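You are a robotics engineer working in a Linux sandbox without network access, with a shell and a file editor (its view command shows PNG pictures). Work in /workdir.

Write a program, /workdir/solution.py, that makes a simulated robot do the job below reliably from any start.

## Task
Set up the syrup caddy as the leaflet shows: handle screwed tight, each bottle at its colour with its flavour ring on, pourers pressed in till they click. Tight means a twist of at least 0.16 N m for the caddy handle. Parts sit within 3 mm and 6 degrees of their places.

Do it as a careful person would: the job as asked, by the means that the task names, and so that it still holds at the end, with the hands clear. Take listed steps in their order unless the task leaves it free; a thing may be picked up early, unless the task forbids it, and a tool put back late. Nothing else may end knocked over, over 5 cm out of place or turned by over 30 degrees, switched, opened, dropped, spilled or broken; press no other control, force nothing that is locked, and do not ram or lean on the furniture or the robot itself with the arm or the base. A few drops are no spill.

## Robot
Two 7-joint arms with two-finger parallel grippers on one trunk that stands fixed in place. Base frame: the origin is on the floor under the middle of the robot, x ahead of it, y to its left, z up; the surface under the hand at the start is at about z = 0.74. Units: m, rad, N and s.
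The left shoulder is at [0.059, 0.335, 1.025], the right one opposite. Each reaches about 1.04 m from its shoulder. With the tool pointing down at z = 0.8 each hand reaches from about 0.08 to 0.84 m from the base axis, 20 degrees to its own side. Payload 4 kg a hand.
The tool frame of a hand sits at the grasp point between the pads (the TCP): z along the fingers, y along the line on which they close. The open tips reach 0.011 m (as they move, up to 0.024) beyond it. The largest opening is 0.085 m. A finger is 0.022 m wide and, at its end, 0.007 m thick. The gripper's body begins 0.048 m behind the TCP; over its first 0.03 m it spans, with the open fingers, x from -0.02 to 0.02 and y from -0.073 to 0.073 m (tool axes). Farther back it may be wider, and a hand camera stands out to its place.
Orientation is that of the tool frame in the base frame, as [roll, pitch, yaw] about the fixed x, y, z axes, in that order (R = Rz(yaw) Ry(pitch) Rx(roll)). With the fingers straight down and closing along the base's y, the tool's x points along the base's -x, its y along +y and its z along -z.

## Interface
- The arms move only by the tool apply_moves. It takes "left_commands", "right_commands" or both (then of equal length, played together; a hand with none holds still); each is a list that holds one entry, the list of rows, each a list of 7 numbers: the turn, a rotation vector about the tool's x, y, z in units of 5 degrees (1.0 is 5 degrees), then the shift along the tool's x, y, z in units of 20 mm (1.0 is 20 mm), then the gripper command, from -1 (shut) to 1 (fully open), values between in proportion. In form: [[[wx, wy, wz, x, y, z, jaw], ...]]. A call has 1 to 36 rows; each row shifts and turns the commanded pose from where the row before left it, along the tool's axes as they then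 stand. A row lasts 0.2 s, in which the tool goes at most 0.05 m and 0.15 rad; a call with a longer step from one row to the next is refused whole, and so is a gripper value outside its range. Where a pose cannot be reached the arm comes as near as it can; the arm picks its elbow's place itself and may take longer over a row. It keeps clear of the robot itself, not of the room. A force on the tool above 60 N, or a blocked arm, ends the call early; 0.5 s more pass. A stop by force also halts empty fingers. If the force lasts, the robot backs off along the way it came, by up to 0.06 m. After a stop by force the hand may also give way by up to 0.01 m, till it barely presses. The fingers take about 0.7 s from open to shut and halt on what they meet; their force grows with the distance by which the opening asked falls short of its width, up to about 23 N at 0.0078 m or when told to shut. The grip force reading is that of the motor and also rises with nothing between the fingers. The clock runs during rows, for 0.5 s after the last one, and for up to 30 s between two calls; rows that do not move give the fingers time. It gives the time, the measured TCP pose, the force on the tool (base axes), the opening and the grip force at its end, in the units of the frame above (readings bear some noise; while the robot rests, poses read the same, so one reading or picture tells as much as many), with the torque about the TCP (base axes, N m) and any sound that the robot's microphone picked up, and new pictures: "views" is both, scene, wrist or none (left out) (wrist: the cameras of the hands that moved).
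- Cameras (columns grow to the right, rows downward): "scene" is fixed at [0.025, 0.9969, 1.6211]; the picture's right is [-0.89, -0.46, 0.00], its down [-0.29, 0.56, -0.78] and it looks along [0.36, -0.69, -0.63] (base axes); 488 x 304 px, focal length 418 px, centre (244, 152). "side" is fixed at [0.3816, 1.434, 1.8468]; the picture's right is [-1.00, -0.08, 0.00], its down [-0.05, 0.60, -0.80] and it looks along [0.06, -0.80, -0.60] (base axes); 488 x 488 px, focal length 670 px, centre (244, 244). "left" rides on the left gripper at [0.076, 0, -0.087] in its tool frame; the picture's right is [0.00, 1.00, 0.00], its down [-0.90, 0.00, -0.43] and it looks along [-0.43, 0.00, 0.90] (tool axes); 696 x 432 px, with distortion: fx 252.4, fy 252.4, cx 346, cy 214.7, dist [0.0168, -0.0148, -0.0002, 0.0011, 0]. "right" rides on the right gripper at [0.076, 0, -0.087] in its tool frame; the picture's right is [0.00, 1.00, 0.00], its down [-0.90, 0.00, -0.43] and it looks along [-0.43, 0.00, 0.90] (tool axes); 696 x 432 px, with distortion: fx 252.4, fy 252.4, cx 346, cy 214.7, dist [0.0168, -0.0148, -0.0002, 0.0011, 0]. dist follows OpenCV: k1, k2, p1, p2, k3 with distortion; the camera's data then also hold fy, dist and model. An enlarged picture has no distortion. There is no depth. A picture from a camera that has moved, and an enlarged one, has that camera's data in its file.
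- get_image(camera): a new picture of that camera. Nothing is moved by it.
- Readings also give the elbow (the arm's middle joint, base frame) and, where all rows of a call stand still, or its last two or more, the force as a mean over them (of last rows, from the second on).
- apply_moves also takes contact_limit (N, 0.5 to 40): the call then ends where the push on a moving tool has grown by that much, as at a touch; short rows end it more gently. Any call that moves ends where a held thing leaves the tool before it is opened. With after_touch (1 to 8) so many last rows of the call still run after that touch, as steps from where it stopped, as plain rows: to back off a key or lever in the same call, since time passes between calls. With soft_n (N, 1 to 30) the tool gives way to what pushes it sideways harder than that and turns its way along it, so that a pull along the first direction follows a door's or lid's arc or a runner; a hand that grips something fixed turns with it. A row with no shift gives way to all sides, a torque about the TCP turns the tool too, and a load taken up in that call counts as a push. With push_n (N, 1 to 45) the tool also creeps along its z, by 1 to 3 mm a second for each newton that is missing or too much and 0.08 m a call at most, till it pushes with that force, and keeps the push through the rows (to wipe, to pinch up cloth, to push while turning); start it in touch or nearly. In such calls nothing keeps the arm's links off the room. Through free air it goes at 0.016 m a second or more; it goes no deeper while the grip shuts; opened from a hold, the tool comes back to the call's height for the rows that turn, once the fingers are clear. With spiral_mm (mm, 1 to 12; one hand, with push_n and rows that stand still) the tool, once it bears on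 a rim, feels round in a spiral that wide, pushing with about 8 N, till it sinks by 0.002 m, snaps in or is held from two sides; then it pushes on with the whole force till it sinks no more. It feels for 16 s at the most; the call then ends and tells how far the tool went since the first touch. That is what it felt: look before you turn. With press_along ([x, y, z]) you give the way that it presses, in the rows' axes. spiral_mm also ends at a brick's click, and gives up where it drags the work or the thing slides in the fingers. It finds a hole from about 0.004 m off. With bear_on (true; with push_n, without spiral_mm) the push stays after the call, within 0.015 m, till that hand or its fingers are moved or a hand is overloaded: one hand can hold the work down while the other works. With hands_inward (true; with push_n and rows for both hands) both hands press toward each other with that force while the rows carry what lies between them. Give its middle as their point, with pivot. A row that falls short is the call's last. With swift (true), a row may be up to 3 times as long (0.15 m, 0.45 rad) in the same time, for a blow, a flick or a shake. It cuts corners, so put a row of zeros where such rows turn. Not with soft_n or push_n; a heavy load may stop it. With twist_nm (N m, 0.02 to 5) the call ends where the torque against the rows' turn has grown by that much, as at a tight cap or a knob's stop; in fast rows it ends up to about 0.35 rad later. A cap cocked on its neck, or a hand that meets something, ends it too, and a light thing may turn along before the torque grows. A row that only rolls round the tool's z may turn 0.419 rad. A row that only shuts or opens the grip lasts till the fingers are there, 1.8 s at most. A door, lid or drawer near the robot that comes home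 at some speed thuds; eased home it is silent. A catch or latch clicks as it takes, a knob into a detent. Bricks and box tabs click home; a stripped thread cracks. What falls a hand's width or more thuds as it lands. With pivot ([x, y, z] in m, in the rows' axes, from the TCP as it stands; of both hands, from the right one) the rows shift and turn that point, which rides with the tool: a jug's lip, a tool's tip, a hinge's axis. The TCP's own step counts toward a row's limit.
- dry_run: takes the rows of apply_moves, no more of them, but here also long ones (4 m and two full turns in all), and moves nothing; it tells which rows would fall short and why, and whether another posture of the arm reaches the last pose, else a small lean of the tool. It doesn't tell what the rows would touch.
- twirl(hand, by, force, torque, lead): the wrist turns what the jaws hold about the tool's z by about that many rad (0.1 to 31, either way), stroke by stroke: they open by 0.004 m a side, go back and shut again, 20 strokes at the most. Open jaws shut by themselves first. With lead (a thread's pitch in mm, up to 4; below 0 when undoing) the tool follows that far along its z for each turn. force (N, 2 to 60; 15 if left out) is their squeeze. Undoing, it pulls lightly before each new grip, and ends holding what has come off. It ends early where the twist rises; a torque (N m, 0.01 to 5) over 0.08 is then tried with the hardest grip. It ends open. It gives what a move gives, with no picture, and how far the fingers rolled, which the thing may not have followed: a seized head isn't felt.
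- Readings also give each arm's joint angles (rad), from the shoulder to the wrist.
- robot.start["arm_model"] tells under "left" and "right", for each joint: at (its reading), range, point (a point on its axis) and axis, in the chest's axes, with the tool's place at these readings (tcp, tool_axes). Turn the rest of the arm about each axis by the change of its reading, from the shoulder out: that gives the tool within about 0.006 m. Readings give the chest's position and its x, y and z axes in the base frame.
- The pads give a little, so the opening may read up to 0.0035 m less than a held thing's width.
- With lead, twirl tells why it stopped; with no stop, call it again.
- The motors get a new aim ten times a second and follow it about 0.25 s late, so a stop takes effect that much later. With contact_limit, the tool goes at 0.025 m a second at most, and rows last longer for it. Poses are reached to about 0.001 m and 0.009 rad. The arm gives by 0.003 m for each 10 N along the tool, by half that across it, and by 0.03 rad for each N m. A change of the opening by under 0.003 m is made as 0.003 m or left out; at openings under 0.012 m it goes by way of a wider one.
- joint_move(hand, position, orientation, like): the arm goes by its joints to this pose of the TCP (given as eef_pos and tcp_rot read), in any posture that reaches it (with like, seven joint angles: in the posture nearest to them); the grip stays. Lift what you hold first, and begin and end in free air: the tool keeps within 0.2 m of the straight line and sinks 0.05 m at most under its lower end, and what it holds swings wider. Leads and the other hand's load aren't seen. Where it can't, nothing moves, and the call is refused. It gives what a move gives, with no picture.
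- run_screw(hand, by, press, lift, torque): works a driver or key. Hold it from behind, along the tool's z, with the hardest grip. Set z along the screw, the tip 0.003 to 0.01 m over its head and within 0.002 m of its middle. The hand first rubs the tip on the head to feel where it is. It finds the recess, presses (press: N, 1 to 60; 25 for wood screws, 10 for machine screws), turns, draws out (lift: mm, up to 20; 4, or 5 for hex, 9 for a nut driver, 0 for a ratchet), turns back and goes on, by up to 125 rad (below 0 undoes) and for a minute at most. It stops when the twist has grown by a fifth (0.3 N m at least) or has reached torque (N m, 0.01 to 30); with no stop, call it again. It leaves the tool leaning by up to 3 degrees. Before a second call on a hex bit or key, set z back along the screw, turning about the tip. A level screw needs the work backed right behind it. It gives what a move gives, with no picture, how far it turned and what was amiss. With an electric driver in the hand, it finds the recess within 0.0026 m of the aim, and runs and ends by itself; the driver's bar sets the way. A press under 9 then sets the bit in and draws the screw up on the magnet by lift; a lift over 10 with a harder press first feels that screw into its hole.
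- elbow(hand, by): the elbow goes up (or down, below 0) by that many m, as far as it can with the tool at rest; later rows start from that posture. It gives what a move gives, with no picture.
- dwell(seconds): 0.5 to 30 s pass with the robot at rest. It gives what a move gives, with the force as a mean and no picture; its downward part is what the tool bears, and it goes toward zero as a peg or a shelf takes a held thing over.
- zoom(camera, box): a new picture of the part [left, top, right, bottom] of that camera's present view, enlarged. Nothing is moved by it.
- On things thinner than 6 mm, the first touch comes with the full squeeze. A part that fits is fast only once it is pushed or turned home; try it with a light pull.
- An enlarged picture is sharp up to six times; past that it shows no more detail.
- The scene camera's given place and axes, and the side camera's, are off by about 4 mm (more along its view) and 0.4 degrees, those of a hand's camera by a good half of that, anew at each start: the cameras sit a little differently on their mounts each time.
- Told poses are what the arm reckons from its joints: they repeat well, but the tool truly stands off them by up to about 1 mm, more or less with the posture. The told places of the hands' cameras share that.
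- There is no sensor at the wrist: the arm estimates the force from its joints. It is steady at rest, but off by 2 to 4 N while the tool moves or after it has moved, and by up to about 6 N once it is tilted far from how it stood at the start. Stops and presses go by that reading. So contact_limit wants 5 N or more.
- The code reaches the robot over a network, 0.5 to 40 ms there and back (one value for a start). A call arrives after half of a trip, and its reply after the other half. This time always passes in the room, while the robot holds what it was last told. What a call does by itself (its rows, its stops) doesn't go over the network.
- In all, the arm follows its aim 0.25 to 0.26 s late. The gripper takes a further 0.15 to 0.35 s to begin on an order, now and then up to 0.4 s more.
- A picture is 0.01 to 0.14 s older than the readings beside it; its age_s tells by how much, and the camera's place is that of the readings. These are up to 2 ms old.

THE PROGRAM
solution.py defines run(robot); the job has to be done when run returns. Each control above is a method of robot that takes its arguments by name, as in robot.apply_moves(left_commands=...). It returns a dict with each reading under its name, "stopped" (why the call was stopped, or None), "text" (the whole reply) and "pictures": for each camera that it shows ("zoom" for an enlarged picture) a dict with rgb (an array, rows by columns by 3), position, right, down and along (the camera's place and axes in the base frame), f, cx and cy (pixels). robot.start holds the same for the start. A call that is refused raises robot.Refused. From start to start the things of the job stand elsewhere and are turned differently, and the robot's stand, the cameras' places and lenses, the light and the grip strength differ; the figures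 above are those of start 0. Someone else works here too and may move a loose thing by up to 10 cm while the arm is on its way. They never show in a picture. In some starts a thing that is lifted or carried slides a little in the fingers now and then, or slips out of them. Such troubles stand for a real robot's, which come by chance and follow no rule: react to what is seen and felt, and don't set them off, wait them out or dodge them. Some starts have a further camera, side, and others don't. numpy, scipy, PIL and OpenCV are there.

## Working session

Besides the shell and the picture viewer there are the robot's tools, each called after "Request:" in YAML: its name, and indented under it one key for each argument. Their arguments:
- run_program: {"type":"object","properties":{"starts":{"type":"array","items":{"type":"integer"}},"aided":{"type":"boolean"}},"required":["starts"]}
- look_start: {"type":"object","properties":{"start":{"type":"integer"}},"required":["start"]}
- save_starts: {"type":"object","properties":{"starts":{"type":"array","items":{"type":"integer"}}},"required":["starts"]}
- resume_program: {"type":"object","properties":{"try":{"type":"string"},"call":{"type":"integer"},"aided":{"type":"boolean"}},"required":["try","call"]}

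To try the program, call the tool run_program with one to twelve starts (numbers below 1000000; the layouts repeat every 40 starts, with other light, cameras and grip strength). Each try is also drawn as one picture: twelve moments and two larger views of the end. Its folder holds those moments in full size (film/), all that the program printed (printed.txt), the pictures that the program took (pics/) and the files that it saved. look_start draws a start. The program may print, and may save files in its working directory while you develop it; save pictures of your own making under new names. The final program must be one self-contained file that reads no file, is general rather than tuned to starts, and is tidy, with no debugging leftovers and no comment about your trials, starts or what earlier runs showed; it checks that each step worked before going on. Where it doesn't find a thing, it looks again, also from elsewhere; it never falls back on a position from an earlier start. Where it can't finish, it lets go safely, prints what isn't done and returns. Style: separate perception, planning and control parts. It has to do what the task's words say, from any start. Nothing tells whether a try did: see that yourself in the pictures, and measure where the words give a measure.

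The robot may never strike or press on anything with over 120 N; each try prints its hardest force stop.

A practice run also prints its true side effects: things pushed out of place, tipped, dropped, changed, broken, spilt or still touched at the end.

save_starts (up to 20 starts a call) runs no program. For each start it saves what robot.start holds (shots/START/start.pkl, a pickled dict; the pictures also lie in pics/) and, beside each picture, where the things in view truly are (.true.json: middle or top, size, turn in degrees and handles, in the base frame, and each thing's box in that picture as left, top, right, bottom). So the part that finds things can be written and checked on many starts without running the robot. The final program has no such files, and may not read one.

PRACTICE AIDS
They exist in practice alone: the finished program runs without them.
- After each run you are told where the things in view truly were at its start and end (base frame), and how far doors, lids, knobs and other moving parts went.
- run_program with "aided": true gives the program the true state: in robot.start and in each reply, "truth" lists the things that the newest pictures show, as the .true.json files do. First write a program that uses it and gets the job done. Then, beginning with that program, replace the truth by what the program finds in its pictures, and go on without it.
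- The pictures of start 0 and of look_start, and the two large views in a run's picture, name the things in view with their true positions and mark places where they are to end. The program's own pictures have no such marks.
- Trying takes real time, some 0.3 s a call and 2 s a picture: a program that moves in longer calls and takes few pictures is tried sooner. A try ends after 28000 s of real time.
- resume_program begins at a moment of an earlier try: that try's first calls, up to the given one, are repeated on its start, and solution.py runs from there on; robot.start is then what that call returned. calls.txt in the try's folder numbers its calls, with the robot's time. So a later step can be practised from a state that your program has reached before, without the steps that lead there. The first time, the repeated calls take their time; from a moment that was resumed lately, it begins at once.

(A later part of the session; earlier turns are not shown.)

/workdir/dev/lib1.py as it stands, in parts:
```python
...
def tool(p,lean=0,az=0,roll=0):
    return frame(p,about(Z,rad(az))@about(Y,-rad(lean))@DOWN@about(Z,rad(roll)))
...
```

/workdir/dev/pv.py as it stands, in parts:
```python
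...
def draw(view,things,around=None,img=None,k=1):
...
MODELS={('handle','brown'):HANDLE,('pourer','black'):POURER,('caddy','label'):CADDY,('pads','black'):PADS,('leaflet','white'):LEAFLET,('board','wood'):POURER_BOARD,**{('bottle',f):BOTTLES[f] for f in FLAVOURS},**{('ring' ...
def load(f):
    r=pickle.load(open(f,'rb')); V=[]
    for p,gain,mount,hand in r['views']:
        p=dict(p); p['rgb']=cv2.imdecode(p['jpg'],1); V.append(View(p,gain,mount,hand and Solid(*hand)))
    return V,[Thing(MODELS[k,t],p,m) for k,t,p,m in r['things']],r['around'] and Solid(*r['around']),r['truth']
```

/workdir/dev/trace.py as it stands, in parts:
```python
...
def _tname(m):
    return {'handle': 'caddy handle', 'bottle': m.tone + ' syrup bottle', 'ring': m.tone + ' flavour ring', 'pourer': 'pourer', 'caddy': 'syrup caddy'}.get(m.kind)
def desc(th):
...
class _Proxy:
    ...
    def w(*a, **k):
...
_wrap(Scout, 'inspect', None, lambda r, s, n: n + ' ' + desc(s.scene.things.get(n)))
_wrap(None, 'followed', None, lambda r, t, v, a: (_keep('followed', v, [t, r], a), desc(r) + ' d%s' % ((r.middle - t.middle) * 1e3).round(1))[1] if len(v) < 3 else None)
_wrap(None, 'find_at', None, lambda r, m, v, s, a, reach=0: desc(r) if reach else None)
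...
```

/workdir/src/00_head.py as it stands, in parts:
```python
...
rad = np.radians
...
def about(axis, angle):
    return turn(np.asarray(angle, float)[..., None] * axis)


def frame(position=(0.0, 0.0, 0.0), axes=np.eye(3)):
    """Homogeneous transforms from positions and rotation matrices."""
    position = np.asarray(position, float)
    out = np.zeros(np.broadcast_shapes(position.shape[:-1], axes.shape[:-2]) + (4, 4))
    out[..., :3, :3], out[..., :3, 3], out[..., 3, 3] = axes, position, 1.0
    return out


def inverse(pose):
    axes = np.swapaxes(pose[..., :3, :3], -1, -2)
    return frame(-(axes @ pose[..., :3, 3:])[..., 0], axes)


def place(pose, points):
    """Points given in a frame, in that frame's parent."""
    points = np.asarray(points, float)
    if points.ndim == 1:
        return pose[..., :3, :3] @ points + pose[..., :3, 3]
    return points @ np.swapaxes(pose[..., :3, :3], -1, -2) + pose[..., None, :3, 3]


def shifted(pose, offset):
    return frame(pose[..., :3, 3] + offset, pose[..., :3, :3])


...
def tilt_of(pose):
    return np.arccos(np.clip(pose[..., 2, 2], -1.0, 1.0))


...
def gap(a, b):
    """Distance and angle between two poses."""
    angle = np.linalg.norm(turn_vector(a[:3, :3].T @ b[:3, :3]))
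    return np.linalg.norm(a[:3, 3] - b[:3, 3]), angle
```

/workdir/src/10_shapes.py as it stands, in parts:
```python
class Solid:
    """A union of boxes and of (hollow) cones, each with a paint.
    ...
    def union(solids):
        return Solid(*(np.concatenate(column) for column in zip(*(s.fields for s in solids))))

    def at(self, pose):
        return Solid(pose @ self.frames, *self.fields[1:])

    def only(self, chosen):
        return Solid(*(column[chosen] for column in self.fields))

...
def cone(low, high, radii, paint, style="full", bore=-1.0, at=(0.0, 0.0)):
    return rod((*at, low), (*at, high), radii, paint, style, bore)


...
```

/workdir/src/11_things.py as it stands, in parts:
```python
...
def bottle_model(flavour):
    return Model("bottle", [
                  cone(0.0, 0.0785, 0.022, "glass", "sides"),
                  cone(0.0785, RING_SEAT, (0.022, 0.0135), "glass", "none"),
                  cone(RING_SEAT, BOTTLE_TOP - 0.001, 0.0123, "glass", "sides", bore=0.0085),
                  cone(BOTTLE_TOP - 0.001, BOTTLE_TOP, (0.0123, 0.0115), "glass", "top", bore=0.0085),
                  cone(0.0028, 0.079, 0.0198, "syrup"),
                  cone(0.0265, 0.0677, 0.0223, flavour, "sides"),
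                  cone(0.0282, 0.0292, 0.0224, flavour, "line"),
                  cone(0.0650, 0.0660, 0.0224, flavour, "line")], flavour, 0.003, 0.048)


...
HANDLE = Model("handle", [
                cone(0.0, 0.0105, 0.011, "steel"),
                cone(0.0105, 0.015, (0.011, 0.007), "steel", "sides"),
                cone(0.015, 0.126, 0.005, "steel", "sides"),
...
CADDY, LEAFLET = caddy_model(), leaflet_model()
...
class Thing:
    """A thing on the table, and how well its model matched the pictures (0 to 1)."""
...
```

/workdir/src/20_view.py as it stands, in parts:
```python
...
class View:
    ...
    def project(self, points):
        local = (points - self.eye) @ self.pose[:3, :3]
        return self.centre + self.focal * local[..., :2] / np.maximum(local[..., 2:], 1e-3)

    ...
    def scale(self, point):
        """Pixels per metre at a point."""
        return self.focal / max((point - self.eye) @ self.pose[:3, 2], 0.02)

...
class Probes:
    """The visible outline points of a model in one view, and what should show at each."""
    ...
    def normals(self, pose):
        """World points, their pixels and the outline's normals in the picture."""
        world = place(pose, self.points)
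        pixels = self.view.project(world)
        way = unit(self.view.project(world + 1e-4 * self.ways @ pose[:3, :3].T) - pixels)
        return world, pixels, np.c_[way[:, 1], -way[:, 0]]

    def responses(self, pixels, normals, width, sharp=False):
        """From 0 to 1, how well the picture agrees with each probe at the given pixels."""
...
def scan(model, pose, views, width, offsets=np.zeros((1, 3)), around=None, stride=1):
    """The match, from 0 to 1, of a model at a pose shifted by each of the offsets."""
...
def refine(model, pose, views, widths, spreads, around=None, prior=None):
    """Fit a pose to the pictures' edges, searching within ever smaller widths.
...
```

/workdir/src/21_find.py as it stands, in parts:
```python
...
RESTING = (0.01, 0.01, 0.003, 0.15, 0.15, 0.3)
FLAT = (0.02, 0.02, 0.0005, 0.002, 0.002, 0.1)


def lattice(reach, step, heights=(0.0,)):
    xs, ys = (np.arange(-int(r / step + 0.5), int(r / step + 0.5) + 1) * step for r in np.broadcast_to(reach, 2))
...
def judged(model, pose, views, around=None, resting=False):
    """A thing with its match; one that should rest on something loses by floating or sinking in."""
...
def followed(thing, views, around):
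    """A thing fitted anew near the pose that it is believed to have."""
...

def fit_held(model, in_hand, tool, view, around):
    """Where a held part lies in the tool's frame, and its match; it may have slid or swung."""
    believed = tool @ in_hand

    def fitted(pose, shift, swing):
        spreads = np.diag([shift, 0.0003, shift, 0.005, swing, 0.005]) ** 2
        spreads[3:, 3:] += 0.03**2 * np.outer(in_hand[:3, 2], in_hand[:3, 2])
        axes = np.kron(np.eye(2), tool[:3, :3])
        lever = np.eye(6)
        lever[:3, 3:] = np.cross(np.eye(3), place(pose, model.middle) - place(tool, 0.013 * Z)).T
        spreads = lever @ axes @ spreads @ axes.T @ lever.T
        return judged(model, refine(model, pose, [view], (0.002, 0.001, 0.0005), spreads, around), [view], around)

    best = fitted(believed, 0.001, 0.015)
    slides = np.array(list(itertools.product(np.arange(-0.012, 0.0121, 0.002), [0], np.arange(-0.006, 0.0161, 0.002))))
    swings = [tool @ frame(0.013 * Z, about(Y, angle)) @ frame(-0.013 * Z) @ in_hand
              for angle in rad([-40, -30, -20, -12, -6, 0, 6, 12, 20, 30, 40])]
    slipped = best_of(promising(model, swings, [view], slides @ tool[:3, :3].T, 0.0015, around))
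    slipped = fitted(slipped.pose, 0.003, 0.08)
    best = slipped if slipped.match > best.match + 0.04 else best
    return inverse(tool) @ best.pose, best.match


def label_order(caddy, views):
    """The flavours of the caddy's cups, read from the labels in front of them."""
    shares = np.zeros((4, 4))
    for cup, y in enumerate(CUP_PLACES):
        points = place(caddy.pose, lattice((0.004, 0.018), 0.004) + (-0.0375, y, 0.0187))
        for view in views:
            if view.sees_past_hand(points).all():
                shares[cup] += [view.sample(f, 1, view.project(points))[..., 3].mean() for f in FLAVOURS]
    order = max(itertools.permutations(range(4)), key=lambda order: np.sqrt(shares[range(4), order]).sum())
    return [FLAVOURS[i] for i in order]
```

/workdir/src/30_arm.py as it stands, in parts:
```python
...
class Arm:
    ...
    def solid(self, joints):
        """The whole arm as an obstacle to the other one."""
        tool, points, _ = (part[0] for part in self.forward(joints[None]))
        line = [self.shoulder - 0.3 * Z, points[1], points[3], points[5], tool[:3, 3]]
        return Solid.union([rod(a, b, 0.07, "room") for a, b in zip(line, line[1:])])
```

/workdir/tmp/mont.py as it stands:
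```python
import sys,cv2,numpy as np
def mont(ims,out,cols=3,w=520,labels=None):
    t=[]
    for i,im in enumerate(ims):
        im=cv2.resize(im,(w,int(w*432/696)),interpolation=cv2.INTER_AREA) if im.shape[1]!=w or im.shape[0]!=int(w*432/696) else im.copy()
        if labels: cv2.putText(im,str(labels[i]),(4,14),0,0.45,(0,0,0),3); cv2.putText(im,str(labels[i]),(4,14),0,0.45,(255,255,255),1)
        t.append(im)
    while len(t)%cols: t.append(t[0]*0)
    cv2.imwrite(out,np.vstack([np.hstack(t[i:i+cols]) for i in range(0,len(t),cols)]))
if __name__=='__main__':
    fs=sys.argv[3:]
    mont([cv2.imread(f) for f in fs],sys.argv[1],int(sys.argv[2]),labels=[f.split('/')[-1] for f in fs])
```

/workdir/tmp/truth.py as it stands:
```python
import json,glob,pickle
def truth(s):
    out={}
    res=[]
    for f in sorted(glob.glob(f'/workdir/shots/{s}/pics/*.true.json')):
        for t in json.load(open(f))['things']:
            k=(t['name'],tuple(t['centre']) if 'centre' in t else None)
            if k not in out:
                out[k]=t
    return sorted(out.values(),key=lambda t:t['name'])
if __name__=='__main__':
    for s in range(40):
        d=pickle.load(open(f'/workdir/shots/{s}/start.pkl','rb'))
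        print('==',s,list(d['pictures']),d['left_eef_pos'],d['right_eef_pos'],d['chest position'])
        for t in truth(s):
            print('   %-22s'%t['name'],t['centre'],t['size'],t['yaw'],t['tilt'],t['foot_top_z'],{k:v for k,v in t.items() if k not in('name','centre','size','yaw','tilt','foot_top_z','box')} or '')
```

```bash
cd /workdir; export OMP_NUM_THREADS=1 OPENBLAS_NUM_THREADS=1; ls runs/013_start*/fits/*held* | wc -l; grep -h fit_held runs/013_start6/log.txt runs/013_start17/log.txt | cut -c1-150 | awk 'NR<=60' | sed 's/ \+/ /g' | cut -d' ' -f3,6- | cut -c1-140 | sed 's/\[[ -]*0\.[0-9 .-]*\] t/t/' | head -70
```

```text
224
#88 handle/bro m0.48 t0 h-50 ERR[ 0.3 -0.2 -1. ] t0 y-50 d[-1. -1.3 -0.3] 0.4deg 
#91 handle/bro m0.52 t40 h-118 ERR[24. 41.6 -0.8] t1 y-50 d[-100.3 -0.1 -18.4] 40.4deg 
#102 handle/bro m0.59 t41 h-98 ERR[13.3 82.3 -2.2] t41 y-36 d[ -43.5 -0.7 -102.2] 41.2deg 
#111 handle/bro m0.67 t0 h-30 ERR[ 10.3 60.6 -56.3] t82 y-78 d[-0.4 -0. -0.2] 0.0deg 
#113 handle/bro m0.66 t0 h-30 ERR[ 9.4 61.3 -56.2] t82 y-78 d[ 0.1 -0.1 -0.1] 0.0deg 
#149 handle/bro m0.52 t12 h-79 ERR[-3.3 15. 0.6] t2 y115 d[24.7 0.1 23. ] 12.1deg 
#151 handle/bro m0.57 t0 h100 ERR[-3.4 13.6 -3. ] t14 y115 d[ 0.1 -0. 0.2] 0.1deg 
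#213 bottle/min m0.45 t0 h-70 ERR[ 0.4 0.1 -0.4] t1 y-34 d[-1.3 0. -0.1] 0.4deg 
#215 bottle/min m0.45 t0 h-70 ERR[ 1. -0.1 -0.2] t1 y-34 d[ 0.2 0. -0.1] 0.1deg 
#223 bottle/min m0.47 t7 h-100 ERR[ 1.3 -0.4 -13. ] t1 y-65 d[-7.6 0.1 12.8] 7.3deg 
#226 bottle/min m0.48 t0 h-90 ERR[ -0.2 -0.7 -12.9] t8 y-55 d[-0.5 -0.2 -0.1] 0.4deg 
#228 bottle/min m0.48 t0 h-90 ERR[ -0.5 -0.6 -13.6] t9 y-55 d[0.2 0.1 0.2] 0.2deg 
#251 bottle/min m0.41 t7 h-79 ERR[ -2.1 -5.1 -11.2] t0 y215 d[-9.5 -0.1 10.3] 6.8deg 
#253 bottle/min m0.38 t0 h-80 ERR[ -1.5 -3.2 -10.6] t7 y214 d[-0.4 -0.1 -0. ] 0.3deg 
#262 bottle/min m0.38 t0 h-80 ERR[ -1.7 -3.1 -12.1] t7 y215 d[ 0.1 -0. -0.2] 0.0deg 
#264 bottle/min m0.37 t0 h-80 ERR[ -1.7 -3.3 -11.6] t7 y215 d[ 0.5 -0.2 0.3] 0.3deg 
#276 bottle/min m0.35 t6 h-79 ERR[ -1.6 -4.5 -17.2] t0 y213 d[-13.6 -0.1 3.2] 6.1deg 
#287 bottle/min m0.36 t6 h-79 ERR[ -0.4 -2.5 -17.5] t1 y212 d[-9.8 0.5 -2.3] 6.4deg 
#301 bottle/min m0.30 t39 h88 ERR[ -1.3 -42.4 -29.6] t1 y230 d[-76.9 1.2 -29.8] 38.8deg 
#305 bottle/min m0.27 t30 h97 ERR[ 4.9 -40.7 -53.8] t38 y245 d[-26.7 -0.3 -48.6] 29.8deg 
#308 bottle/min m0.15 t0 h-30 ERR[ 3.9 -7.9 -67.5] t68 y-79 d[ 0. -0.4 0.1] 0.4deg 
#310 bottle/min m0.16 t0 h-29 ERR[ 4. -8. -67.8] t68 y-79 d[-0. -0.8 -0.1] 1.1deg 
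#343 bottle/min m0.43 t42 h130 ERR[ 1.2 -1.4 -1.1] t33 y-89 d[-64.9 -0.4 30.7] 41.9deg 
#351 bottle/min m0.45 t1 h-11 ERR[-0.5 -0.3 -4.7] t9 y-44 d[0.7 0.8 2.9] 1.4deg 
#353 bottle/min m0.46 t0 h-11 ERR[-1.1 0.2 -4.4] t10 y-44 d[ 0.1 -0.1 0.1] 0.1deg 
#364 bottle/min m0.46 t1 h-11 ERR[ 0.7 0.5 -6.6] t7 y-44 d[-5.5 0.8 1.3] 1.4deg 
#374 bottle/min m0.46 t0 h-11 ERR[ 0.4 0. -6.8] t6 y-44 d[-2.2 -0.1 -0.3] 0.8deg 
#388 bottle/min m0.50 t1 h-29 ERR[ 0. -0.4 -6.6] t7 y-63 d[-0.7 -0.4 -0.1] 0.7deg 
#391 bottle/min m0.49 t0 h-30 ERR[ 0.9 -0.3 -6.6] t8 y-63 d[ 0.1 -0. -0.1] 0.2deg 
= m0.53 t0 h20 ERR[ 2.7 -2.4 -1.4] t0 y-43 d[-0.9 1. -0.7] 0.4deg 
= m0.52 t1 h20 ERR[ 2.7 -2.5 0.1] t1 y-43 d[ 1.3 -1.3 0.8] 0.6deg 
= m0.45 t0 h-60 ERR[-1.2 -4.8 -0.3] t1 y237 d[-0.4 0.7 0.3] 0.3deg 
= m0.44 t0 h-60 ERR[-1.9 -4.7 -0. ] t1 y237 d[-0.5 0.2 0.1] 0.1deg 
= m0.44 t0 h-70 ERR[ 0.9 -0.3 0.8] t1 y-73 d[-1.1 0.3 -0.4] 0.1deg 
= m0.44 t1 h-70 ERR[ 0.4 -0.6 0.7] t1 y-73 d[ 0.5 -0.3 0. ] 0.3deg 
= m0.37 t12 h-161 ERR[ 1.7 1.5 -15. ] t2 y-75 d[-15.5 0.4 13.9] 12.1deg 
= m0.36 t0 h-70 ERR[ -1.2 0.5 -15.1] t10 y-75 d[0.8 0.3 0.1] 0.3deg 
= m0.36 t0 h-70 ERR[ -1.7 0.5 -15.1] t11 y-75 d[-0.2 -0.1 -0.2] 0.3deg 
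= m0.35 t0 h20 ERR[ 0.7 -4.5 -0.2] t1 y-55 d[ 0.4 -0.2 -0. ] 0.1deg 
= m0.37 t0 h20 ERR[ 0.4 -5. -0.8] t1 y-55 d[ 0.3 -0. 0. ] 0.0deg 
= m0.36 t1 h-10 ERR[-2.1 -4.8 -0.6] t1 y-85 d[-2.4 1. 0.1] 1.1deg 
= m0.35 t0 h-10 ERR[-1.8 -5.2 -1.6] t0 y-85 d[0.3 0.4 0.5] 0.1deg 
= m0.49 t1 h10 ERR[ 1.4 -0.5 5.6] t1 y-74 d[ 1.1 -0.5 -0.4] 0.6deg 
= m0.49 t0 h10 ERR[ 0.7 -0.4 4.6] t1 y-74 d[ 0.5 -0.2 0.3] 0.2deg 
= m0.38 t1 h-10 ERR[ 0.6 -2.1 4.6] t0 y264 d[-0.8 0. 0.3] 0.4deg 
= m0.39 t0 h-10 ERR[ 1. -1.4 3.3] t1 y264 d[0.1 0.3 0.9] 0.1deg 
= m0.42 t1 h80 ERR[ 2.6 -1.4 0.1] t1 y-17 d[ 2.6 -0.6 0.2] 0.7deg 
= m0.47 t5 h81 ERR[ 1.3 -0.6 -12.9] t0 y-16 d[-4.2 -0.3 12.3] 5.8deg 
= m0.43 t6 h20 ERR[ 0.3 -4.9 -5.4] t5 y-77 d[ 1.6 0.3 -7.9] 6.4deg 
= m0.40 t0 h20 ERR[ 1.2 -5.4 -4.5] t1 y-77 d[ 0.2 0.2 -0.4] 0.3deg 
= m0.36 t13 h98 ERR[ 0.7 -4.6 -8.6] t8 y-76 d[-16.2 0.1 2.8] 12.8deg 
= m0.39 t41 h99 ERR[ 6.3 -39.5 4.8] t3 y-73 d[-74.4 -0. -44.3] 41.3deg 
= m0.32 t0 h90 ERR[-0.3 -1.8 3.6] t7 y24 d[-0.8 0.2 -0. ] 0.2deg 
= m0.40 t1 h91 ERR[0.2 0.9 2.9] t3 y24 d[ 0.8 0.4 -0.5] 0.5deg 
= m0.48 t0 h81 ERR[-0.7 2.6 2.6] t2 y14 d[0.5 1.2 0.7] 0.8deg 
= m0.48 t0 h81 ERR[-0.6 3.3 1.5] t1 y14 d[-0.5 0.9 1. ] 0.7deg 
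= m0.43 t0 h-19 ERR[1.1 0.2 0. ] t1 y-12 d[-0.8 -0.3 -0. ] 0.2deg 
= m0.43 t0 h-20 ERR[ 0.7 0.1 -0.1] t1 y-12 d[0.1 0.2 0.1] 0.1deg 
= m0.42 t6 h-0 ERR[ 1. -0.8 -11.3] t3 y5 d[-3.8 0.5 10.5] 6.3deg 
= m0.43 t0 h1 ERR[ 0.2 -1.7 -10.4] t9 y5 d[ 0.3 -0.3 -0.2] 0.4deg 
```

```bash
cd /workdir; export OMP_NUM_THREADS=1 OPENBLAS_NUM_THREADS=1; cat > tmp/resp.py <<'EOF'
exec(open('/workdir/dev/pv.py').read())
def drawr(v,th,A,width=0.0018):
    img=draw(v,[]); p=Probes(th.model,th.pose,v,A); w,px,n=p.normals(th.pose)
    r=p.responses(px,n,max(1.3,width*v.scale(w.mean(0))))
    for q,rr,ro,wt in zip(px,r,p.roles,p.weight):
        c=(0,int(255*min(1,max(0,rr)*1.5)),int(255*min(1,(1-max(0,rr))*1.2)))
        cv2.circle(img,tuple((q*8).round().astype(int).tolist()),int(8+10*wt),(255,0,255) if rr<0 else c,-1 if ro==0 else 1,cv2.LINE_AA,3)
    return img
if __name__=='__main__':
    ims=[];lab=[]
    for a in sys.argv[2:]:
        run,n,tag,k=a.split(':'); V,T,A,_=load(f'/workdir/runs/{run}/fits/{int(n):03d}_{tag}.pkl')
        for v in V: ims.append(drawr(v,T[int(k)],A)); lab.append('%s %.2f'%(n,judged(T[int(k)].model,T[int(k)].pose,[v],A).match))
    c=int(sys.argv[1]); mont(ims,'/workdir/tmp/m.png',c,696 if c<3 else 520,labels=lab)
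EOF
grep -n "fit_held bottle" runs/013_start19/log.txt | cut -c1-60 | head -3; python3 tmp/resp.py 2 013_start6:223:held:0 013_start6:223:held:1 013_start19:109:held:0 013_start19:109:held:1
```

```text
681:1434.7 #690    = fit_held bottle/min m0.41 [0.5368 0.161
684:1436.4 #692    = fit_held bottle/min m0.42 [0.539  0.164
708:1521.2 #720    = fit_held bottle/lem m0.47 [0.5384 0.084
```

View /workdir/tmp/m.png

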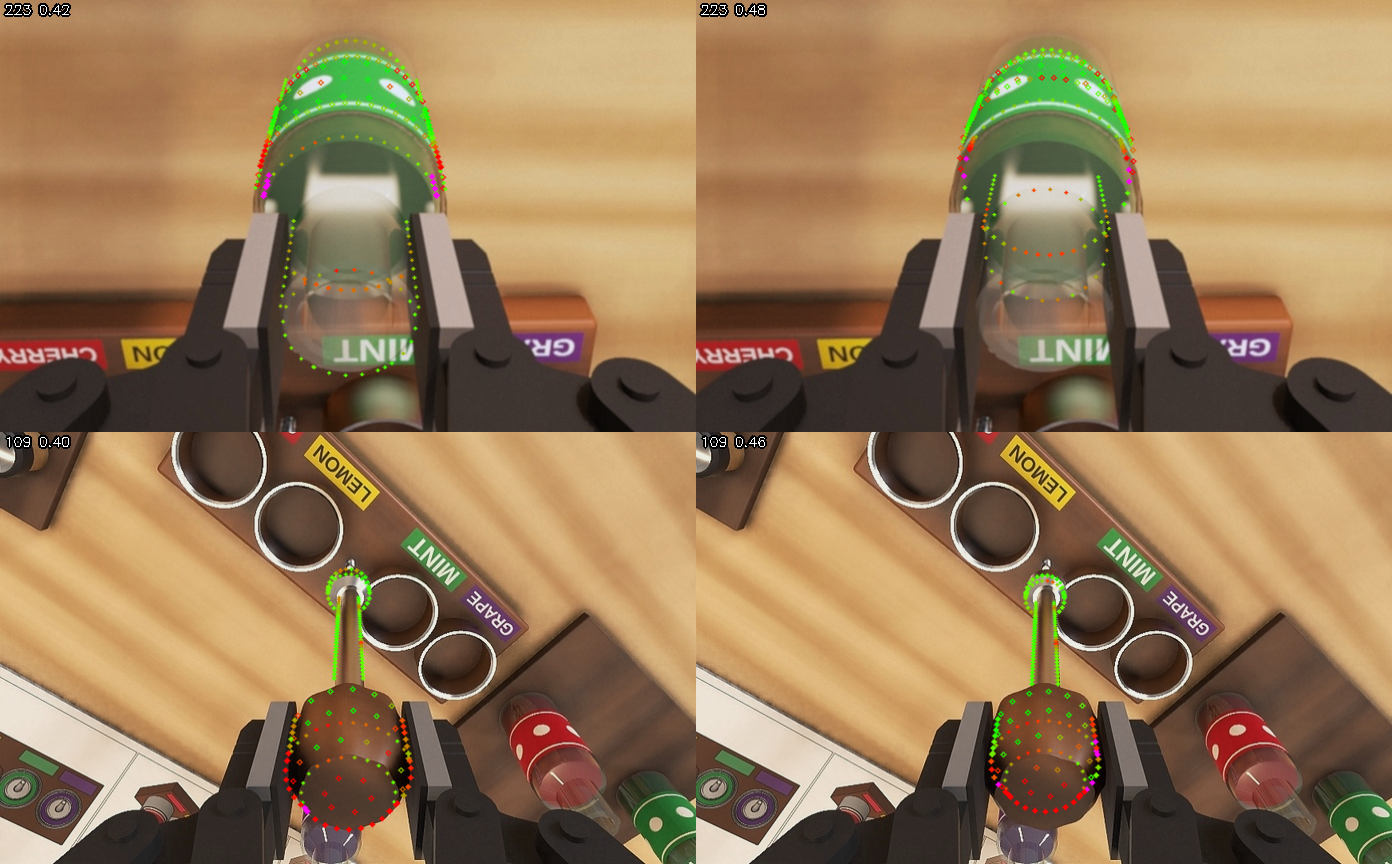

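```bash
cd /workdir; export OMP_NUM_THREADS=1 OPENBLAS_NUM_THREADS=1; python3 - <<'EOF'
import re
p='src/11_things.py'; s=open(p).read()
s=s.replace('''                  cone(0.0028, 0.079, 0.0198, "syrup"),
''','''                  cone(0.0028, 0.079, 0.0198, "syrup"),
                  cone(0.066, 0.0775, 0.0218, "syrup", "none"),
''')
open(p,'w').write(s)
p='src/21_find.py'; s=open(p).read()
a=s.index('def fit_held'); b=s.index('def label_order')
s=s[:a]+'''def fit_held(model, in_hand, tool, view, around):
    """Where a held part lies in the tool's frame, and its match.

    It is taken to have slid down or swung in the fingers only where that fits clearly better.
    """
    pinch, believed = 0.013 * Z, tool @ in_hand
    down = -tool[2, :3] * (1, 0, 1)

    def fitted(pose, slide, swing):
        spreads = np.diag([0.0008, 0.0005, 0.0008, 0.005, swing, 0.005]) ** 2
        spreads[:3, :3] += slide**2 * np.outer(down, down)
        spreads[3:, 3:] += 0.03**2 * np.outer(in_hand[:3, 2], in_hand[:3, 2])
        lever = np.kron(np.eye(2), tool[:3, :3])
        lever[:3, 3:] = np.cross(np.eye(3), place(pose, model.middle) - place(tool, pinch)).T @ tool[:3, :3]
        pose = refine(model, pose, [view], (0.002, 0.001, 0.0005), lever @ spreads @ lever.T, around)
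        return judged(model, pose, [view], around)

    best, slips = fitted(believed, 0.001, 0.012), []
    slides = np.arange(0, 0.0201, 0.0015)
    for angle in rad([0, -3, 3, -6, 6, -10, 10, -15, 15, -20, 20, -27, 27, -35, 35, -45, 45]):
        pose = tool @ frame(pinch, about(Y, angle)) @ frame(-pinch) @ in_hand
        offsets = np.outer(slides, tool[:3, :3] @ down)
        merits = scan(model, pose, [view], 0.0015, offsets, around, stride=2) - 3 * slides - 0.15 * abs(angle)
        slips.append((merits.max(), 3 * slides[merits.argmax()] + 0.15 * abs(angle), shifted(pose, offsets[merits.argmax()])))
    _, doubt, pose = max(slips, key=lambda slip: slip[0])
    slipped = fitted(pose, 0.002, 0.04)
    best = slipped if slipped.match - doubt > best.match + SLIP_MARGIN else best
    return inverse(tool) @ best.pose, best.match


'''+s[b:]
s=s.replace('FLAT = (0.02','SLIP_MARGIN = 0.04\nFLAT = (0.02')
open(p,'w').write(s)
EOF
cat > tmp/t11.py <<'EOF'
exec(open('/workdir/dev/pv.py').read())
H={'handle':0.08,'bottle':0.058,'ring':0.0075,'pourer':0.036}
def tname(m): return {'handle':'caddy handle','bottle':m.tone+' syrup bottle','ring':m.tone+' flavour ring','pourer':'pourer'}[m.kind]
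rng=np.random.default_rng(0); res={}
for f in sorted(sum([glob.glob(f'/workdir/runs/{r}/fits/*held.pkl') for r in sys.argv[1:]],[])):
    r=pickle.load(open(f,'rb')); k,t,p,_=r['things'][0]; m=MODELS[k,t]
    c=place(p,H[k]*Z); tt=[x for x in r['truth'] if x['name']==tname(m)]
    if not tt: continue
    x=min(tt,key=lambda x:np.linalg.norm(c-x['centre'])); e=c-x['centre']
    if np.abs(e).max()>0.003 or abs(np.degrees(tilt_of(p))-x['tilt'])>1.6 or len(res.get((k,'none'),[]))>=16: continue
    V,T,A,_=load(f); tool=T[2].pose; ih=inverse(tool)@p
    ih0,m0=fit_held(m,ih,tool,V[0],A)
    res.setdefault((k,'none'),[]).append((gap(ih0,ih)[0]*1e3,np.degrees(gap(ih0,ih)[1]),m0))
    if gap(ih0,ih)[0]>0.004: print('FALSE',f[14:],gap(ih0,ih)); ih0=ih
    for tag,s,a in (('s4',.004,0),('s9',.009,0),('a5',0,5),('a15',0,15),('s5a5',.005,5)):
        a=rad(a)*rng.choice([-1,1]); pinch=0.013*Z
        bel=frame(pinch,about(Y,-a))@frame(-pinch)@shifted(ih0,s*tool[2,:3]*(1,0,1))
        got,mm=fit_held(m,bel,tool,V[0],A); d=tool[:3,:3]@(got[:3,3]-ih0[:3,3])
        res.setdefault((k,tag),[]).append((np.linalg.norm(d[:2])*1e3,np.degrees(gap(got,ih0)[1]),abs(d[2])*1e3))
for k,v in sorted(res.items()):
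    v=np.array(v); print(k,len(v),'med',np.median(v,0).round(2),'max',v.max(0).round(1),'bad %d'%(v[:,0]>3).sum())
EOF
time python3 tmp/t11.py 013_start19 013_start17 013_start6
```

```text
('bottle', 'a15') 16 med [0.14 0.29 0.18] max [ 9.2  5.1 10. ] bad 1
('bottle', 'a5') 16 med [0.25 0.14 0.78] max [9.3 5.1 2. ] bad 1
('bottle', 'none') 16 med [0.71 0.19 0.5 ] max [1.7 0.4 0.6] bad 0
('bottle', 's4') 16 med [0.71 0.13 2.55] max [1.1 0.4 4.5] bad 0
('bottle', 's5a5') 16 med [0.28 0.2  0.96] max [2.3 1.1 5.6] bad 0
('bottle', 's9') 16 med [0.08 0.09 0.13] max [0.7 0.4 8.3] bad 0
('handle', 'a15') 16 med [36.74 14.96  4.76] max [61.3 25.6 16.7] bad 13
('handle', 'a5') 16 med [12.03  4.87  0.54] max [12.8  5.1  1.2] bad 15
('handle', 'none') 16 med [0.78 0.17 0.45] max [1.7 0.6 0.5] bad 0
('handle', 's4') 16 med [0.96 0.34 3.79] max [11.3  4.7  4.5] bad 3
('handle', 's5a5') 16 med [7.36 3.23 0.36] max [17.1  7.2  5.6] bad 10
('handle', 's9') 16 med [2.19 0.9  0.38] max [3.3 1.3 9.9] bad 2
('pourer', 'a15') 16 med [0.13 0.43 0.11] max [ 4.9 15.2  5. ] bad 1
('pourer', 'a5') 16 med [0.37 1.3  0.38] max [2.1 5.2 2.9] bad 0
('pourer', 'none') 16 med [0.81 0.36 0.5 ] max [2.1 1.4 0.5] bad 0
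('pourer', 's4') 16 med [0.14 0.41 0.7 ] max [0.6 6.8 2.2] bad 0
('pourer', 's5a5') 16 med [0.37 3.03 0.87] max [2.5 5.8 4.9] bad 0
('pourer', 's9') 16 med [0.09 0.41 1.76] max [0.5 5.  9.1] bad 0
('ring', 'a15') 12 med [ 2.36 14.79  0.52] max [ 3.4 15.2  2. ] bad 5
('ring', 'a5') 12 med [1.01 4.78 0.71] max [1.4 4.9 1.3] bad 0
('ring', 'none') 12 med [0.75 0.27 0.67] max [1.7 0.6 0.7] bad 0
('ring', 's4') 12 med [0.11 0.18 0.12] max [0.6 0.5 0.5] bad 0
('ring', 's5a5') 12 med [0.16 0.33 0.17] max [0.6 5.3 4.1] bad 0
('ring', 's9') 12 med [0.12 0.21 0.14] max [0.5 1.  0.5] bad 0
real	1m16.505s
user	1m5.322s
sys	0m7.600s
```

```bash
cd /workdir; export OMP_NUM_THREADS=1 OPENBLAS_NUM_THREADS=1; cat > tmp/t12.py <<'EOF'
exec(open('/workdir/dev/pv.py').read())
H={'handle':0.08,'bottle':0.058,'ring':0.0075,'pourer':0.036}
def tname(m): return {'handle':'caddy handle','bottle':m.tone+' syrup bottle','ring':m.tone+' flavour ring','pourer':'pourer'}[m.kind]
res={}; angs=[-27,-15,-10,-6,-3,0,3,6,10,15,27]
for f in sorted(sum([glob.glob(f'/workdir/runs/{r}/fits/*held.pkl') for r in sys.argv[2:]],[])):
    r=pickle.load(open(f,'rb')); k,t,p,_=r['things'][0]; m=MODELS[k,t]
    c=place(p,H[k]*Z); tt=[x for x in r['truth'] if x['name']==tname(m)]
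    if not tt: continue
    x=min(tt,key=lambda x:np.linalg.norm(c-x['centre'])); e=c-x['centre']
    if np.abs(e).max()>0.003 or abs(np.degrees(tilt_of(p))-x['tilt'])>1.6 or len(res.get(k,[]))>=20: continue
    V,T,A,_=load(f); tool=T[2].pose; ih=inverse(tool)@p
    ih,m0=fit_held(m,ih,tool,V[0],A); slides=np.arange(-0.012,0.0121,0.001); pinch=0.013*Z
    tab=np.array([scan(m,tool@frame(pinch,about(Y,rad(a)))@frame(-pinch)@ih,V,float(sys.argv[1]),-np.outer(slides,Z),A) for a in angs])
    res.setdefault(k,[]).append(np.r_[tab[5,12],tab.max(1)-tab[5,12],tab[5,[0,4,8,16,20,24]]-tab[5,12]])
np.set_printoptions(precision=2)
for k,v in res.items():
    v=np.array(v); print(k,len(v),'med',np.median(v,0)); print('      max',v.max(0))
EOF
for w in 0.0015 0.0007; do python3 tmp/t12.py $w 013_start19 013_start17 013_start6; done
```

```text
handle 20 med [ 0.44  0.   -0.04 -0.04 -0.02  0.    0.   -0.03 -0.05 -0.08 -0.08 -0.07 -0.11 -0.07 -0.04 -0.02 -0.02 -0.04]
      max [ 0.59  0.06 -0.01  0.01  0.02  0.04  0.03  0.01 -0.01 -0.02 -0.02  0.03 -0.01 -0.01 -0.02  0.01  0.02  0.02]
pourer 20 med [ 0.49 -0.14 -0.08 -0.06 -0.03 -0.02  0.   -0.01 -0.05 -0.1  -0.09 -0.15 -0.22 -0.2  -0.13 -0.09 -0.19 -0.24]
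      max [ 0.62 -0.07 -0.03 -0.01  0.01  0.01  0.04  0.05  0.07  0.05  0.04  0.02 -0.07 -0.04 -0.04  0.04  0.   -0.07]
bottle 20 med [ 0.49 -0.22 -0.23 -0.22 -0.12 -0.05  0.   -0.08 -0.14 -0.25 -0.29 -0.3  -0.17 -0.15 -0.12 -0.08 -0.1  -0.1 ]
      max [ 0.6  -0.1   0.04 -0.06  0.05  0.08  0.06 -0.04 -0.08 -0.13 -0.16 -0.17  0.02  0.06 -0.   -0.    0.   -0.02]
ring 12 med [ 0.65 -0.16 -0.03 -0.02 -0.01 -0.    0.   -0.01 -0.03 -0.09 -0.14 -0.15 -0.34 -0.29 -0.19 -0.23 -0.36 -0.41]
      max [ 0.72 -0.11 -0.01 -0.02 -0.    0.    0.   -0.   -0.02 -0.08 -0.11 -0.03 -0.21 -0.2  -0.15 -0.19 -0.24 -0.26]
handle 20 med [ 0.39 -0.03 -0.06 -0.06 -0.03 -0.02  0.   -0.03 -0.05 -0.09 -0.11 -0.09 -0.1  -0.07 -0.04 -0.03 -0.05 -0.05]
      max [ 0.5   0.03 -0.02  0.01  0.01  0.02  0.03 -0.01 -0.04 -0.05 -0.07 -0.06 -0.03 -0.03 -0.02  0.02 -0.01 -0.01]
pourer 20 med [ 0.57 -0.18 -0.15 -0.14 -0.11 -0.05  0.   -0.04 -0.1  -0.15 -0.13 -0.22 -0.27 -0.26 -0.25 -0.23 -0.29 -0.31]
      max [ 0.66 -0.12 -0.06 -0.05 -0.03  0.01  0.02  0.02  0.04  0.03  0.03 -0.   -0.17 -0.12 -0.11 -0.01 -0.02 -0.07]
bottle 20 med [ 0.48 -0.25 -0.21 -0.24 -0.19 -0.08  0.   -0.13 -0.22 -0.29 -0.32 -0.32 -0.19 -0.15 -0.14 -0.12 -0.12 -0.13]
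      max [ 0.56 -0.14 -0.01 -0.04  0.03  0.07  0.05 -0.04 -0.12 -0.14 -0.17 -0.17  0.    0.05 -0.01 -0.   -0.01 -0.03]
ring 12 med [ 0.6  -0.23 -0.12 -0.1  -0.08 -0.04  0.   -0.03 -0.08 -0.13 -0.2  -0.21 -0.34 -0.36 -0.3  -0.32 -0.37 -0.4 ]
      max [ 0.66 -0.13 -0.06 -0.06 -0.06 -0.02  0.   -0.02 -0.05 -0.1  -0.13 -0.06 -0.2  -0.27 -0.23 -0.25 -0.24 -0.24]
```

```bash
cd /workdir; export OMP_NUM_THREADS=1 OPENBLAS_NUM_THREADS=1; python3 - <<'EOF'
p='src/21_find.py'; s=open(p).read()
a=s.index('def fit_held'); b=s.index('def label_order')
s=s[:a]+'''def fit_held(model, in_hand, tool, view, around):
    """Where a held part lies in the tool's frame, and its match.

    It is taken to have slid down or swung in the fingers only where that fits clearly better.
    """
    down, slides = tool[:3, :3] @ (-tool[2, :3] * (1, 0, 1)), np.arange(0, 0.0201, 0.001)

    def fitted(pose, slide, swing):
        own = np.diag([0.0008, 0.0005, 0.0008, 0.005, swing, 0.005]) ** 2
        own[3:, 3:] += 0.03**2 * np.outer(in_hand[:3, 2], in_hand[:3, 2])
        lever = np.kron(np.eye(2), tool[:3, :3])
        lever[:3, 3:] = np.cross(np.eye(3), place(pose, model.middle) - place(tool, PINCH)).T @ tool[:3, :3]
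        spreads = lever @ own @ lever.T
        spreads[:3, :3] += slide**2 * np.outer(down, down)
        pose = refine(model, pose, [view], (0.002, 0.001, 0.0005), spreads, around)
        return Thing(model, pose, scan(model, pose, [view], 0.0007, around=around)[0])

    def slipped(angle):
        pose = tool @ frame(PINCH, about(Y, angle)) @ frame(-PINCH) @ in_hand
        doubts = 3 * slides + 0.1 * abs(angle)
        merits = scan(model, pose, [view], 0.001, np.outer(slides, down), around) - doubts
        return merits.max(), doubts[merits.argmax()], shifted(pose, slides[merits.argmax()] * down)

    best = fitted(tool @ in_hand, 0.001, 0.012)
    _, doubt, pose = max(map(slipped, rad(SWINGS)), key=lambda slip: slip[0])
    other = fitted(pose, 0.002, 0.04)
    best = other if other.match > best.match + doubt + 0.02 else best
    return inverse(tool) @ best.pose, best.match


'''+s[b:]
s=s.replace('SLIP_MARGIN = 0.04\nFLAT = (0.02, 0.02, 0.0005, 0.002, 0.002, 0.1)\n','FLAT = (0.02, 0.02, 0.0005, 0.002, 0.002, 0.1)\nPINCH = 0.013 * Z\nSWINGS = np.r_[-48:-12:4, -12:12:2, 12:49:4]\n')
open(p,'w').write(s)
p='src/11_things.py'; s=open(p).read()
s=s.replace('''                cone(0.0, 0.0105, 0.011, "steel"),
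''','''                *[cone(0.0, 0.0105, 0.011, "steel")] * 3,
''')
open(p,'w').write(s)
EOF
time python3 tmp/t11.py 013_start19 013_start17 013_start6
```

```text
('bottle', 'a15') 16 med [0.24 0.33 0.69] max [5.2 3.  4.2] bad 2
('bottle', 'a5') 16 med [0.23 0.16 0.76] max [5.2 2.9 1.9] bad 1
('bottle', 'none') 16 med [0.71 0.19 0.48] max [3.5 1.8 0.6] bad 1
('bottle', 's4') 16 med [0.75 0.13 2.55] max [1.5 1.3 3.2] bad 0
('bottle', 's5a5') 16 med [0.28 0.2  0.9 ] max [1.6 1.3 3.3] bad 0
('bottle', 's9') 16 med [0.08 0.09 0.13] max [2.  1.3 4.8] bad 0
('handle', 'a15') 16 med [3.   1.24 0.28] max [62.7 26.3 17.1] bad 8
('handle', 'a5') 16 med [2.94 1.19 0.23] max [12.4  5.   0.6] bad 7
('handle', 'none') 16 med [0.93 0.18 0.43] max [2.6 1.  0.5] bad 0
('handle', 's4') 16 med [1.32 0.46 3.46] max [3.3 1.4 4.6] bad 1
('handle', 's5a5') 16 med [2.91 1.21 0.16] max [6.5 2.9 1.1] bad 6
('handle', 's9') 16 med [0.38 0.13 0.21] max [3.3 1.4 9.1] bad 1
('pourer', 'a15') 16 med [0.17 0.55 0.12] max [ 3.6 12.1  2. ] bad 1
('pourer', 'a5') 16 med [0.23 0.78 0.23] max [0.4 6.  2.2] bad 0
('pourer', 'none') 16 med [0.81 0.4  0.58] max [2.1 2.3 0.7] bad 0
('pourer', 's4') 16 med [0.15 0.43 0.68] max [0.6 8.6 2.2] bad 0
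('pourer', 's5a5') 16 med [0.16 0.71 0.18] max [0.4 7.8 2.4] bad 0
('pourer', 's9') 16 med [0.19 2.22 1.05] max [ 3.3 12.4  2.1] bad 1
('ring', 'a15') 12 med [0.11 0.33 0.13] max [ 3.9 16.8  3.4] bad 1
('ring', 'a5') 12 med [0.14 0.3  0.14] max [0.5 0.5 0.5] bad 0
('ring', 'none') 12 med [0.75 0.27 0.6 ] max [1.7 0.6 0.7] bad 0
('ring', 's4') 12 med [0.12 0.21 0.14] max [0.5 0.5 0.5] bad 0
('ring', 's5a5') 12 med [0.14 0.2  0.16] max [0.5 0.5 0.5] bad 0
('ring', 's9') 12 med [0.12 0.21 0.14] max [0.5 0.5 0.5] bad 0
real	3m3.350s
user	2m6.497s
sys	0m50.726s
```

```bash
cd /workdir; export OMP_NUM_THREADS=1 OPENBLAS_NUM_THREADS=1; cat > tmp/t13.py <<'EOF'
exec(open('/workdir/dev/pv.py').read())
np.set_printoptions(precision=1)
H={'handle':0.08,'bottle':0.058,'ring':0.0075,'pourer':0.036}
def tname(m): return {'handle':'caddy handle','bottle':m.tone+' syrup bottle','ring':m.tone+' flavour ring','pourer':'pourer','caddy':'syrup caddy'}[m.kind]
def tr(T,m,near):
    tt=[x for x in T if x['name']==tname(m)]
    return min(tt,key=lambda x:np.linalg.norm(near-x['centre'])) if tt else None
n=0
for f in sorted(sum([glob.glob(f'/workdir/runs/{r}/fits/*followed.pkl') for r in sys.argv[1:]],[]),key=lambda f:(f.split('/')[3],int(f.split('/')[-1].split('_')[0]))):
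    r=pickle.load(open(f,'rb')); k,t,p,_=r['things'][0]
    if k!='bottle' or len(r['views'])!=1: continue
    V,T,A,TR=load(f); m=T[0].model; x=tr(TR,m,p[:3,3])
    if not x or x['tilt']>2: continue
    off=None; hf=f.replace('followed','held')
    if glob.glob(hf):
        h=pickle.load(open(hf,'rb')); hk,ht,hp,_=h['things'][1]; y=tr(TR,MODELS[hk,ht],hp[:3,3]); off=(place(hp,H[hk]*Z)-y['centre'])*1e3
        if np.abs(off).max()>4: continue
    n+=1
    if n>44: break
    true=frame(np.array(x['centre'])-0.058*Z); out=[]
    for d in ((0.002,0.001,0),(-0.002,-0.002,0)):
        g=followed(Thing(m,shifted(true,d)),V,A); out.append('%.2f %s'%(g.match,((g.pose-true)[:2,3]*1e3)))
    c=tr(TR,CADDY,p[:3,3]); s=''
    if c and off is not None:
        cp=frame(np.array(c['centre'])-0.022*Z,about(Z,rad(c['yaw']+90)))@frame((0.007,0,0))
        A2=Solid.union([A.only(~np.isin(A.paints,('label',))&~((A.centres[:,2]<0.786)&(np.abs(A.centres[:,1]-cp[1,3])<0.13)&(A.paints!='room'))),m.solid.at(true)])
        g=followed(Thing(CADDY,shifted(cp,(0.002,-0.002,0))),V,A2); s='caddy %.2f %s'%(g.match,(g.pose@inverse(cp)@true-true)[:2,3]*1e3)
    print(f.split('/')[3][9:],f.split('/')[-1][:4],t[:3],'held',off if off is None else off[:2],'|',*out,s)
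EOF
python3 tmp/t13.py 013_start19
```

```text
19 682_ min held None | 0.45 [-0.8  3.5] 0.45 [-0.8  3.5] 
19 712_ lem held None | 0.44 [-1.  3.] 0.44 [-1.  3.] 
19 742_ gra held None | 0.36 [1.8 1. ] 0.36 [1.8 1. ] 
19 775_ che held None | 0.42 [0.3 2.6] 0.42 [0.3 2.6] 
19 819_ min held [-0.1  0.3] | 0.36 [-1.7  4.4] 0.37 [-1.6  4.3] caddy 0.73 [-0.1  0. ]
19 821_ min held [0.9 0.1] | 0.36 [ 1.1 -0. ] 0.37 [-1.3  4.3] caddy 0.71 [ 0.1 -0.1]
19 849_ min held [-1.   2.1] | 0.36 [ 1.4 -2.3] 0.36 [ 1.4 -2.3] caddy 0.00 [ 2. -2.]
19 853_ min held [-0.2  2.5] | 0.37 [ 1.8 -2.2] 0.37 [ 1.8 -1.9] caddy 0.00 [ 2. -2.]
19 886_ lem held [0.3 1. ] | 0.35 [-2.  -2.9] 0.33 [-1.6 -2.3] caddy 0.70 [1.  0.9]
19 888_ lem held [0.7 0.6] | 0.35 [-1.8 -2.7] 0.35 [-1.9 -2.7] caddy 0.71 [1. 1.]
19 917_ gra held [0.6 0.7] | 0.31 [-1.2 -2.6] 0.33 [-1.8 -3.2] caddy 0.00 [ 2. -2.]
19 922_ gra held [0.2 1. ] | 0.33 [-1.4 -3. ] 0.33 [-1.5 -3.2] caddy 0.00 [ 2. -2.]
19 953_ che held [1.7 2.1] | 0.31 [3.6 3.2] 0.32 [3.9 3.3] caddy 0.00 [ 2. -2.]
19 955_ che held [1.5 0.8] | 0.30 [3.2 4.4] 0.32 [3.9 3.2] caddy 0.00 [ 2. -2.]
19 986_ che held [1.  1.6] | 0.42 [-1.  -2.1] 0.42 [-1.  -2.1] caddy 0.76 [1.3 1.4]
19 988_ che held [0.4 1.2] | 0.44 [-1.4 -2.4] 0.43 [-1.4 -2. ] caddy 0.76 [1.2 1.4]
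19 1022 min held [2.2 0.6] | 0.33 [4.4 0.4] 0.37 [ 1.  -0.5] caddy 0.42 [ 0.5 -0.6]
19 1032 min held [1.8 0.4] | 0.34 [3.9 0.7] 0.37 [ 0.9 -0.2] caddy 0.44 [ 0.3 -0.5]
19 1042 min held [1.6 0.6] | 0.34 [4.  0.3] 0.39 [ 0.8 -0.4] caddy 0.44 [ 0.3 -0.7]
19 1044 min held [1.7 0.3] | 0.40 [ 1.2 -0.1] 0.40 [ 1.1 -0.1] caddy 0.46 [ 0.6 -0.3]
19 1262 lem held [1.2 1.6] | 0.27 [0.8 1.6] 0.19 [-3.3 -2.4] caddy 0.61 [1.4 1.9]
19 1270 lem held [0.2 1.2] | 0.21 [2.2 1.6] 0.32 [ 0.9 -2.2] caddy 0.61 [1.2 1.8]
19 1272 lem held [1.1 1.2] | 0.19 [ 0.4 -0.2] 0.21 [-0.5 -0.7] caddy 0.60 [1.2 1.4]
19 1281 lem held [0.6 1.3] | 0.23 [ 0.7 -0.9] 0.24 [-2. -2.] caddy 0.57 [1.2 1.8]
19 1314 lem held [0.2 0.9] | 0.19 [ 1.2 -0.5] 0.18 [ 1.1 -0.4] caddy 0.58 [0.3 1.1]
19 1364 gra held [-0.2  2.6] | 0.24 [ 0.3 -0.9] 0.25 [ 0.5 -1.4] caddy 0.00 [ 2. -2.]
19 1372 gra held [-0.2  2.8] | 0.26 [ 0.1 -1.1] 0.25 [ 0.3 -1.4] caddy 0.00 [ 2. -2.]
19 1380 gra held [-0.1  2.6] | 0.26 [ 0.5 -1. ] 0.25 [ 0.2 -0.6] caddy 0.00 [ 2. -2.]
19 1413 gra held [-0.4  1.8] | 0.20 [-0. -1.] 0.22 [ 0.1 -1.9] caddy 0.00 [ 2. -2.]
19 1421 gra held [-0.7  1.8] | 0.22 [ 0.3 -1.1] 0.22 [ 0. -2.] caddy 0.00 [ 2. -2.]
19 1429 gra held [-0.7  2. ] | 0.20 [ 2.2 -0.5] 0.22 [ 0.1 -2. ] caddy 0.00 [ 2. -2.]
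19 1517 gra held [ 0.5 -1.5] | 0.00 [2. 1.] 0.00 [-2. -2.] caddy 0.00 [ 2. -2.]
19 1526 gra held [ 0.2 -1.3] | 0.00 [2. 1.] 0.00 [-2. -2.] caddy 0.00 [ 2. -2.]
19 1534 gra held [-0.6 -1.9] | 0.00 [2. 1.] 0.00 [-2. -2.] caddy 0.00 [ 2. -2.]
19 1578 gra held [-0.5 -2.6] | 0.28 [0.1 0.8] 0.25 [-7.3 -1.5] caddy 0.15 [ 0.5 -4.4]
19 1633 che held [ 0.4 -0.3] | 0.40 [0.4 0.9] 0.40 [0.4 0.9] caddy 0.00 [ 2. -2.]
19 1635 che held [1.4 0.3] | 0.39 [0.6 0.4] 0.39 [0.6 0.4] caddy 0.00 [ 2. -2.]
```

```bash
cd /workdir; export OMP_NUM_THREADS=1 OPENBLAS_NUM_THREADS=1; cat > tmp/t14.py <<'EOF'
exec(open('/workdir/tmp/resp.py').read().split("if __name__")[0])
ims=[];lab=[]
for n,off in ((819,(0,0,0)),(953,(0.0016,0.0015,0))):
    V,T,A,TR=load(f'/workdir/runs/013_start19/fits/{n}_followed.pkl'); m=T[0].model
    x=[x for x in TR if x['name']==m.tone+' syrup bottle'][0]; true=frame(np.array(x['centre'])-0.058*Z+off)
    g=followed(Thing(m,true),V,A)
    for th in (Thing(m,true),g):
        im=drawr(V[0],th,A); c=V[0].project(th.middle+0.02*Z).astype(int); x0=np.clip(c[0]-140,0,416); y0=np.clip(c[1]-87,0,258)
        ims.append(cv2.resize(im[y0:y0+174,x0:x0+280],None,fx=2,fy=2,interpolation=cv2.INTER_CUBIC)); lab.append('%d %.2f'%(n,judged(m,th.pose,V,A).match))
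mont(ims,'/workdir/tmp/m.png',2,560,labels=lab)
EOF
python3 tmp/t14.py
```

```text
(no output)
```

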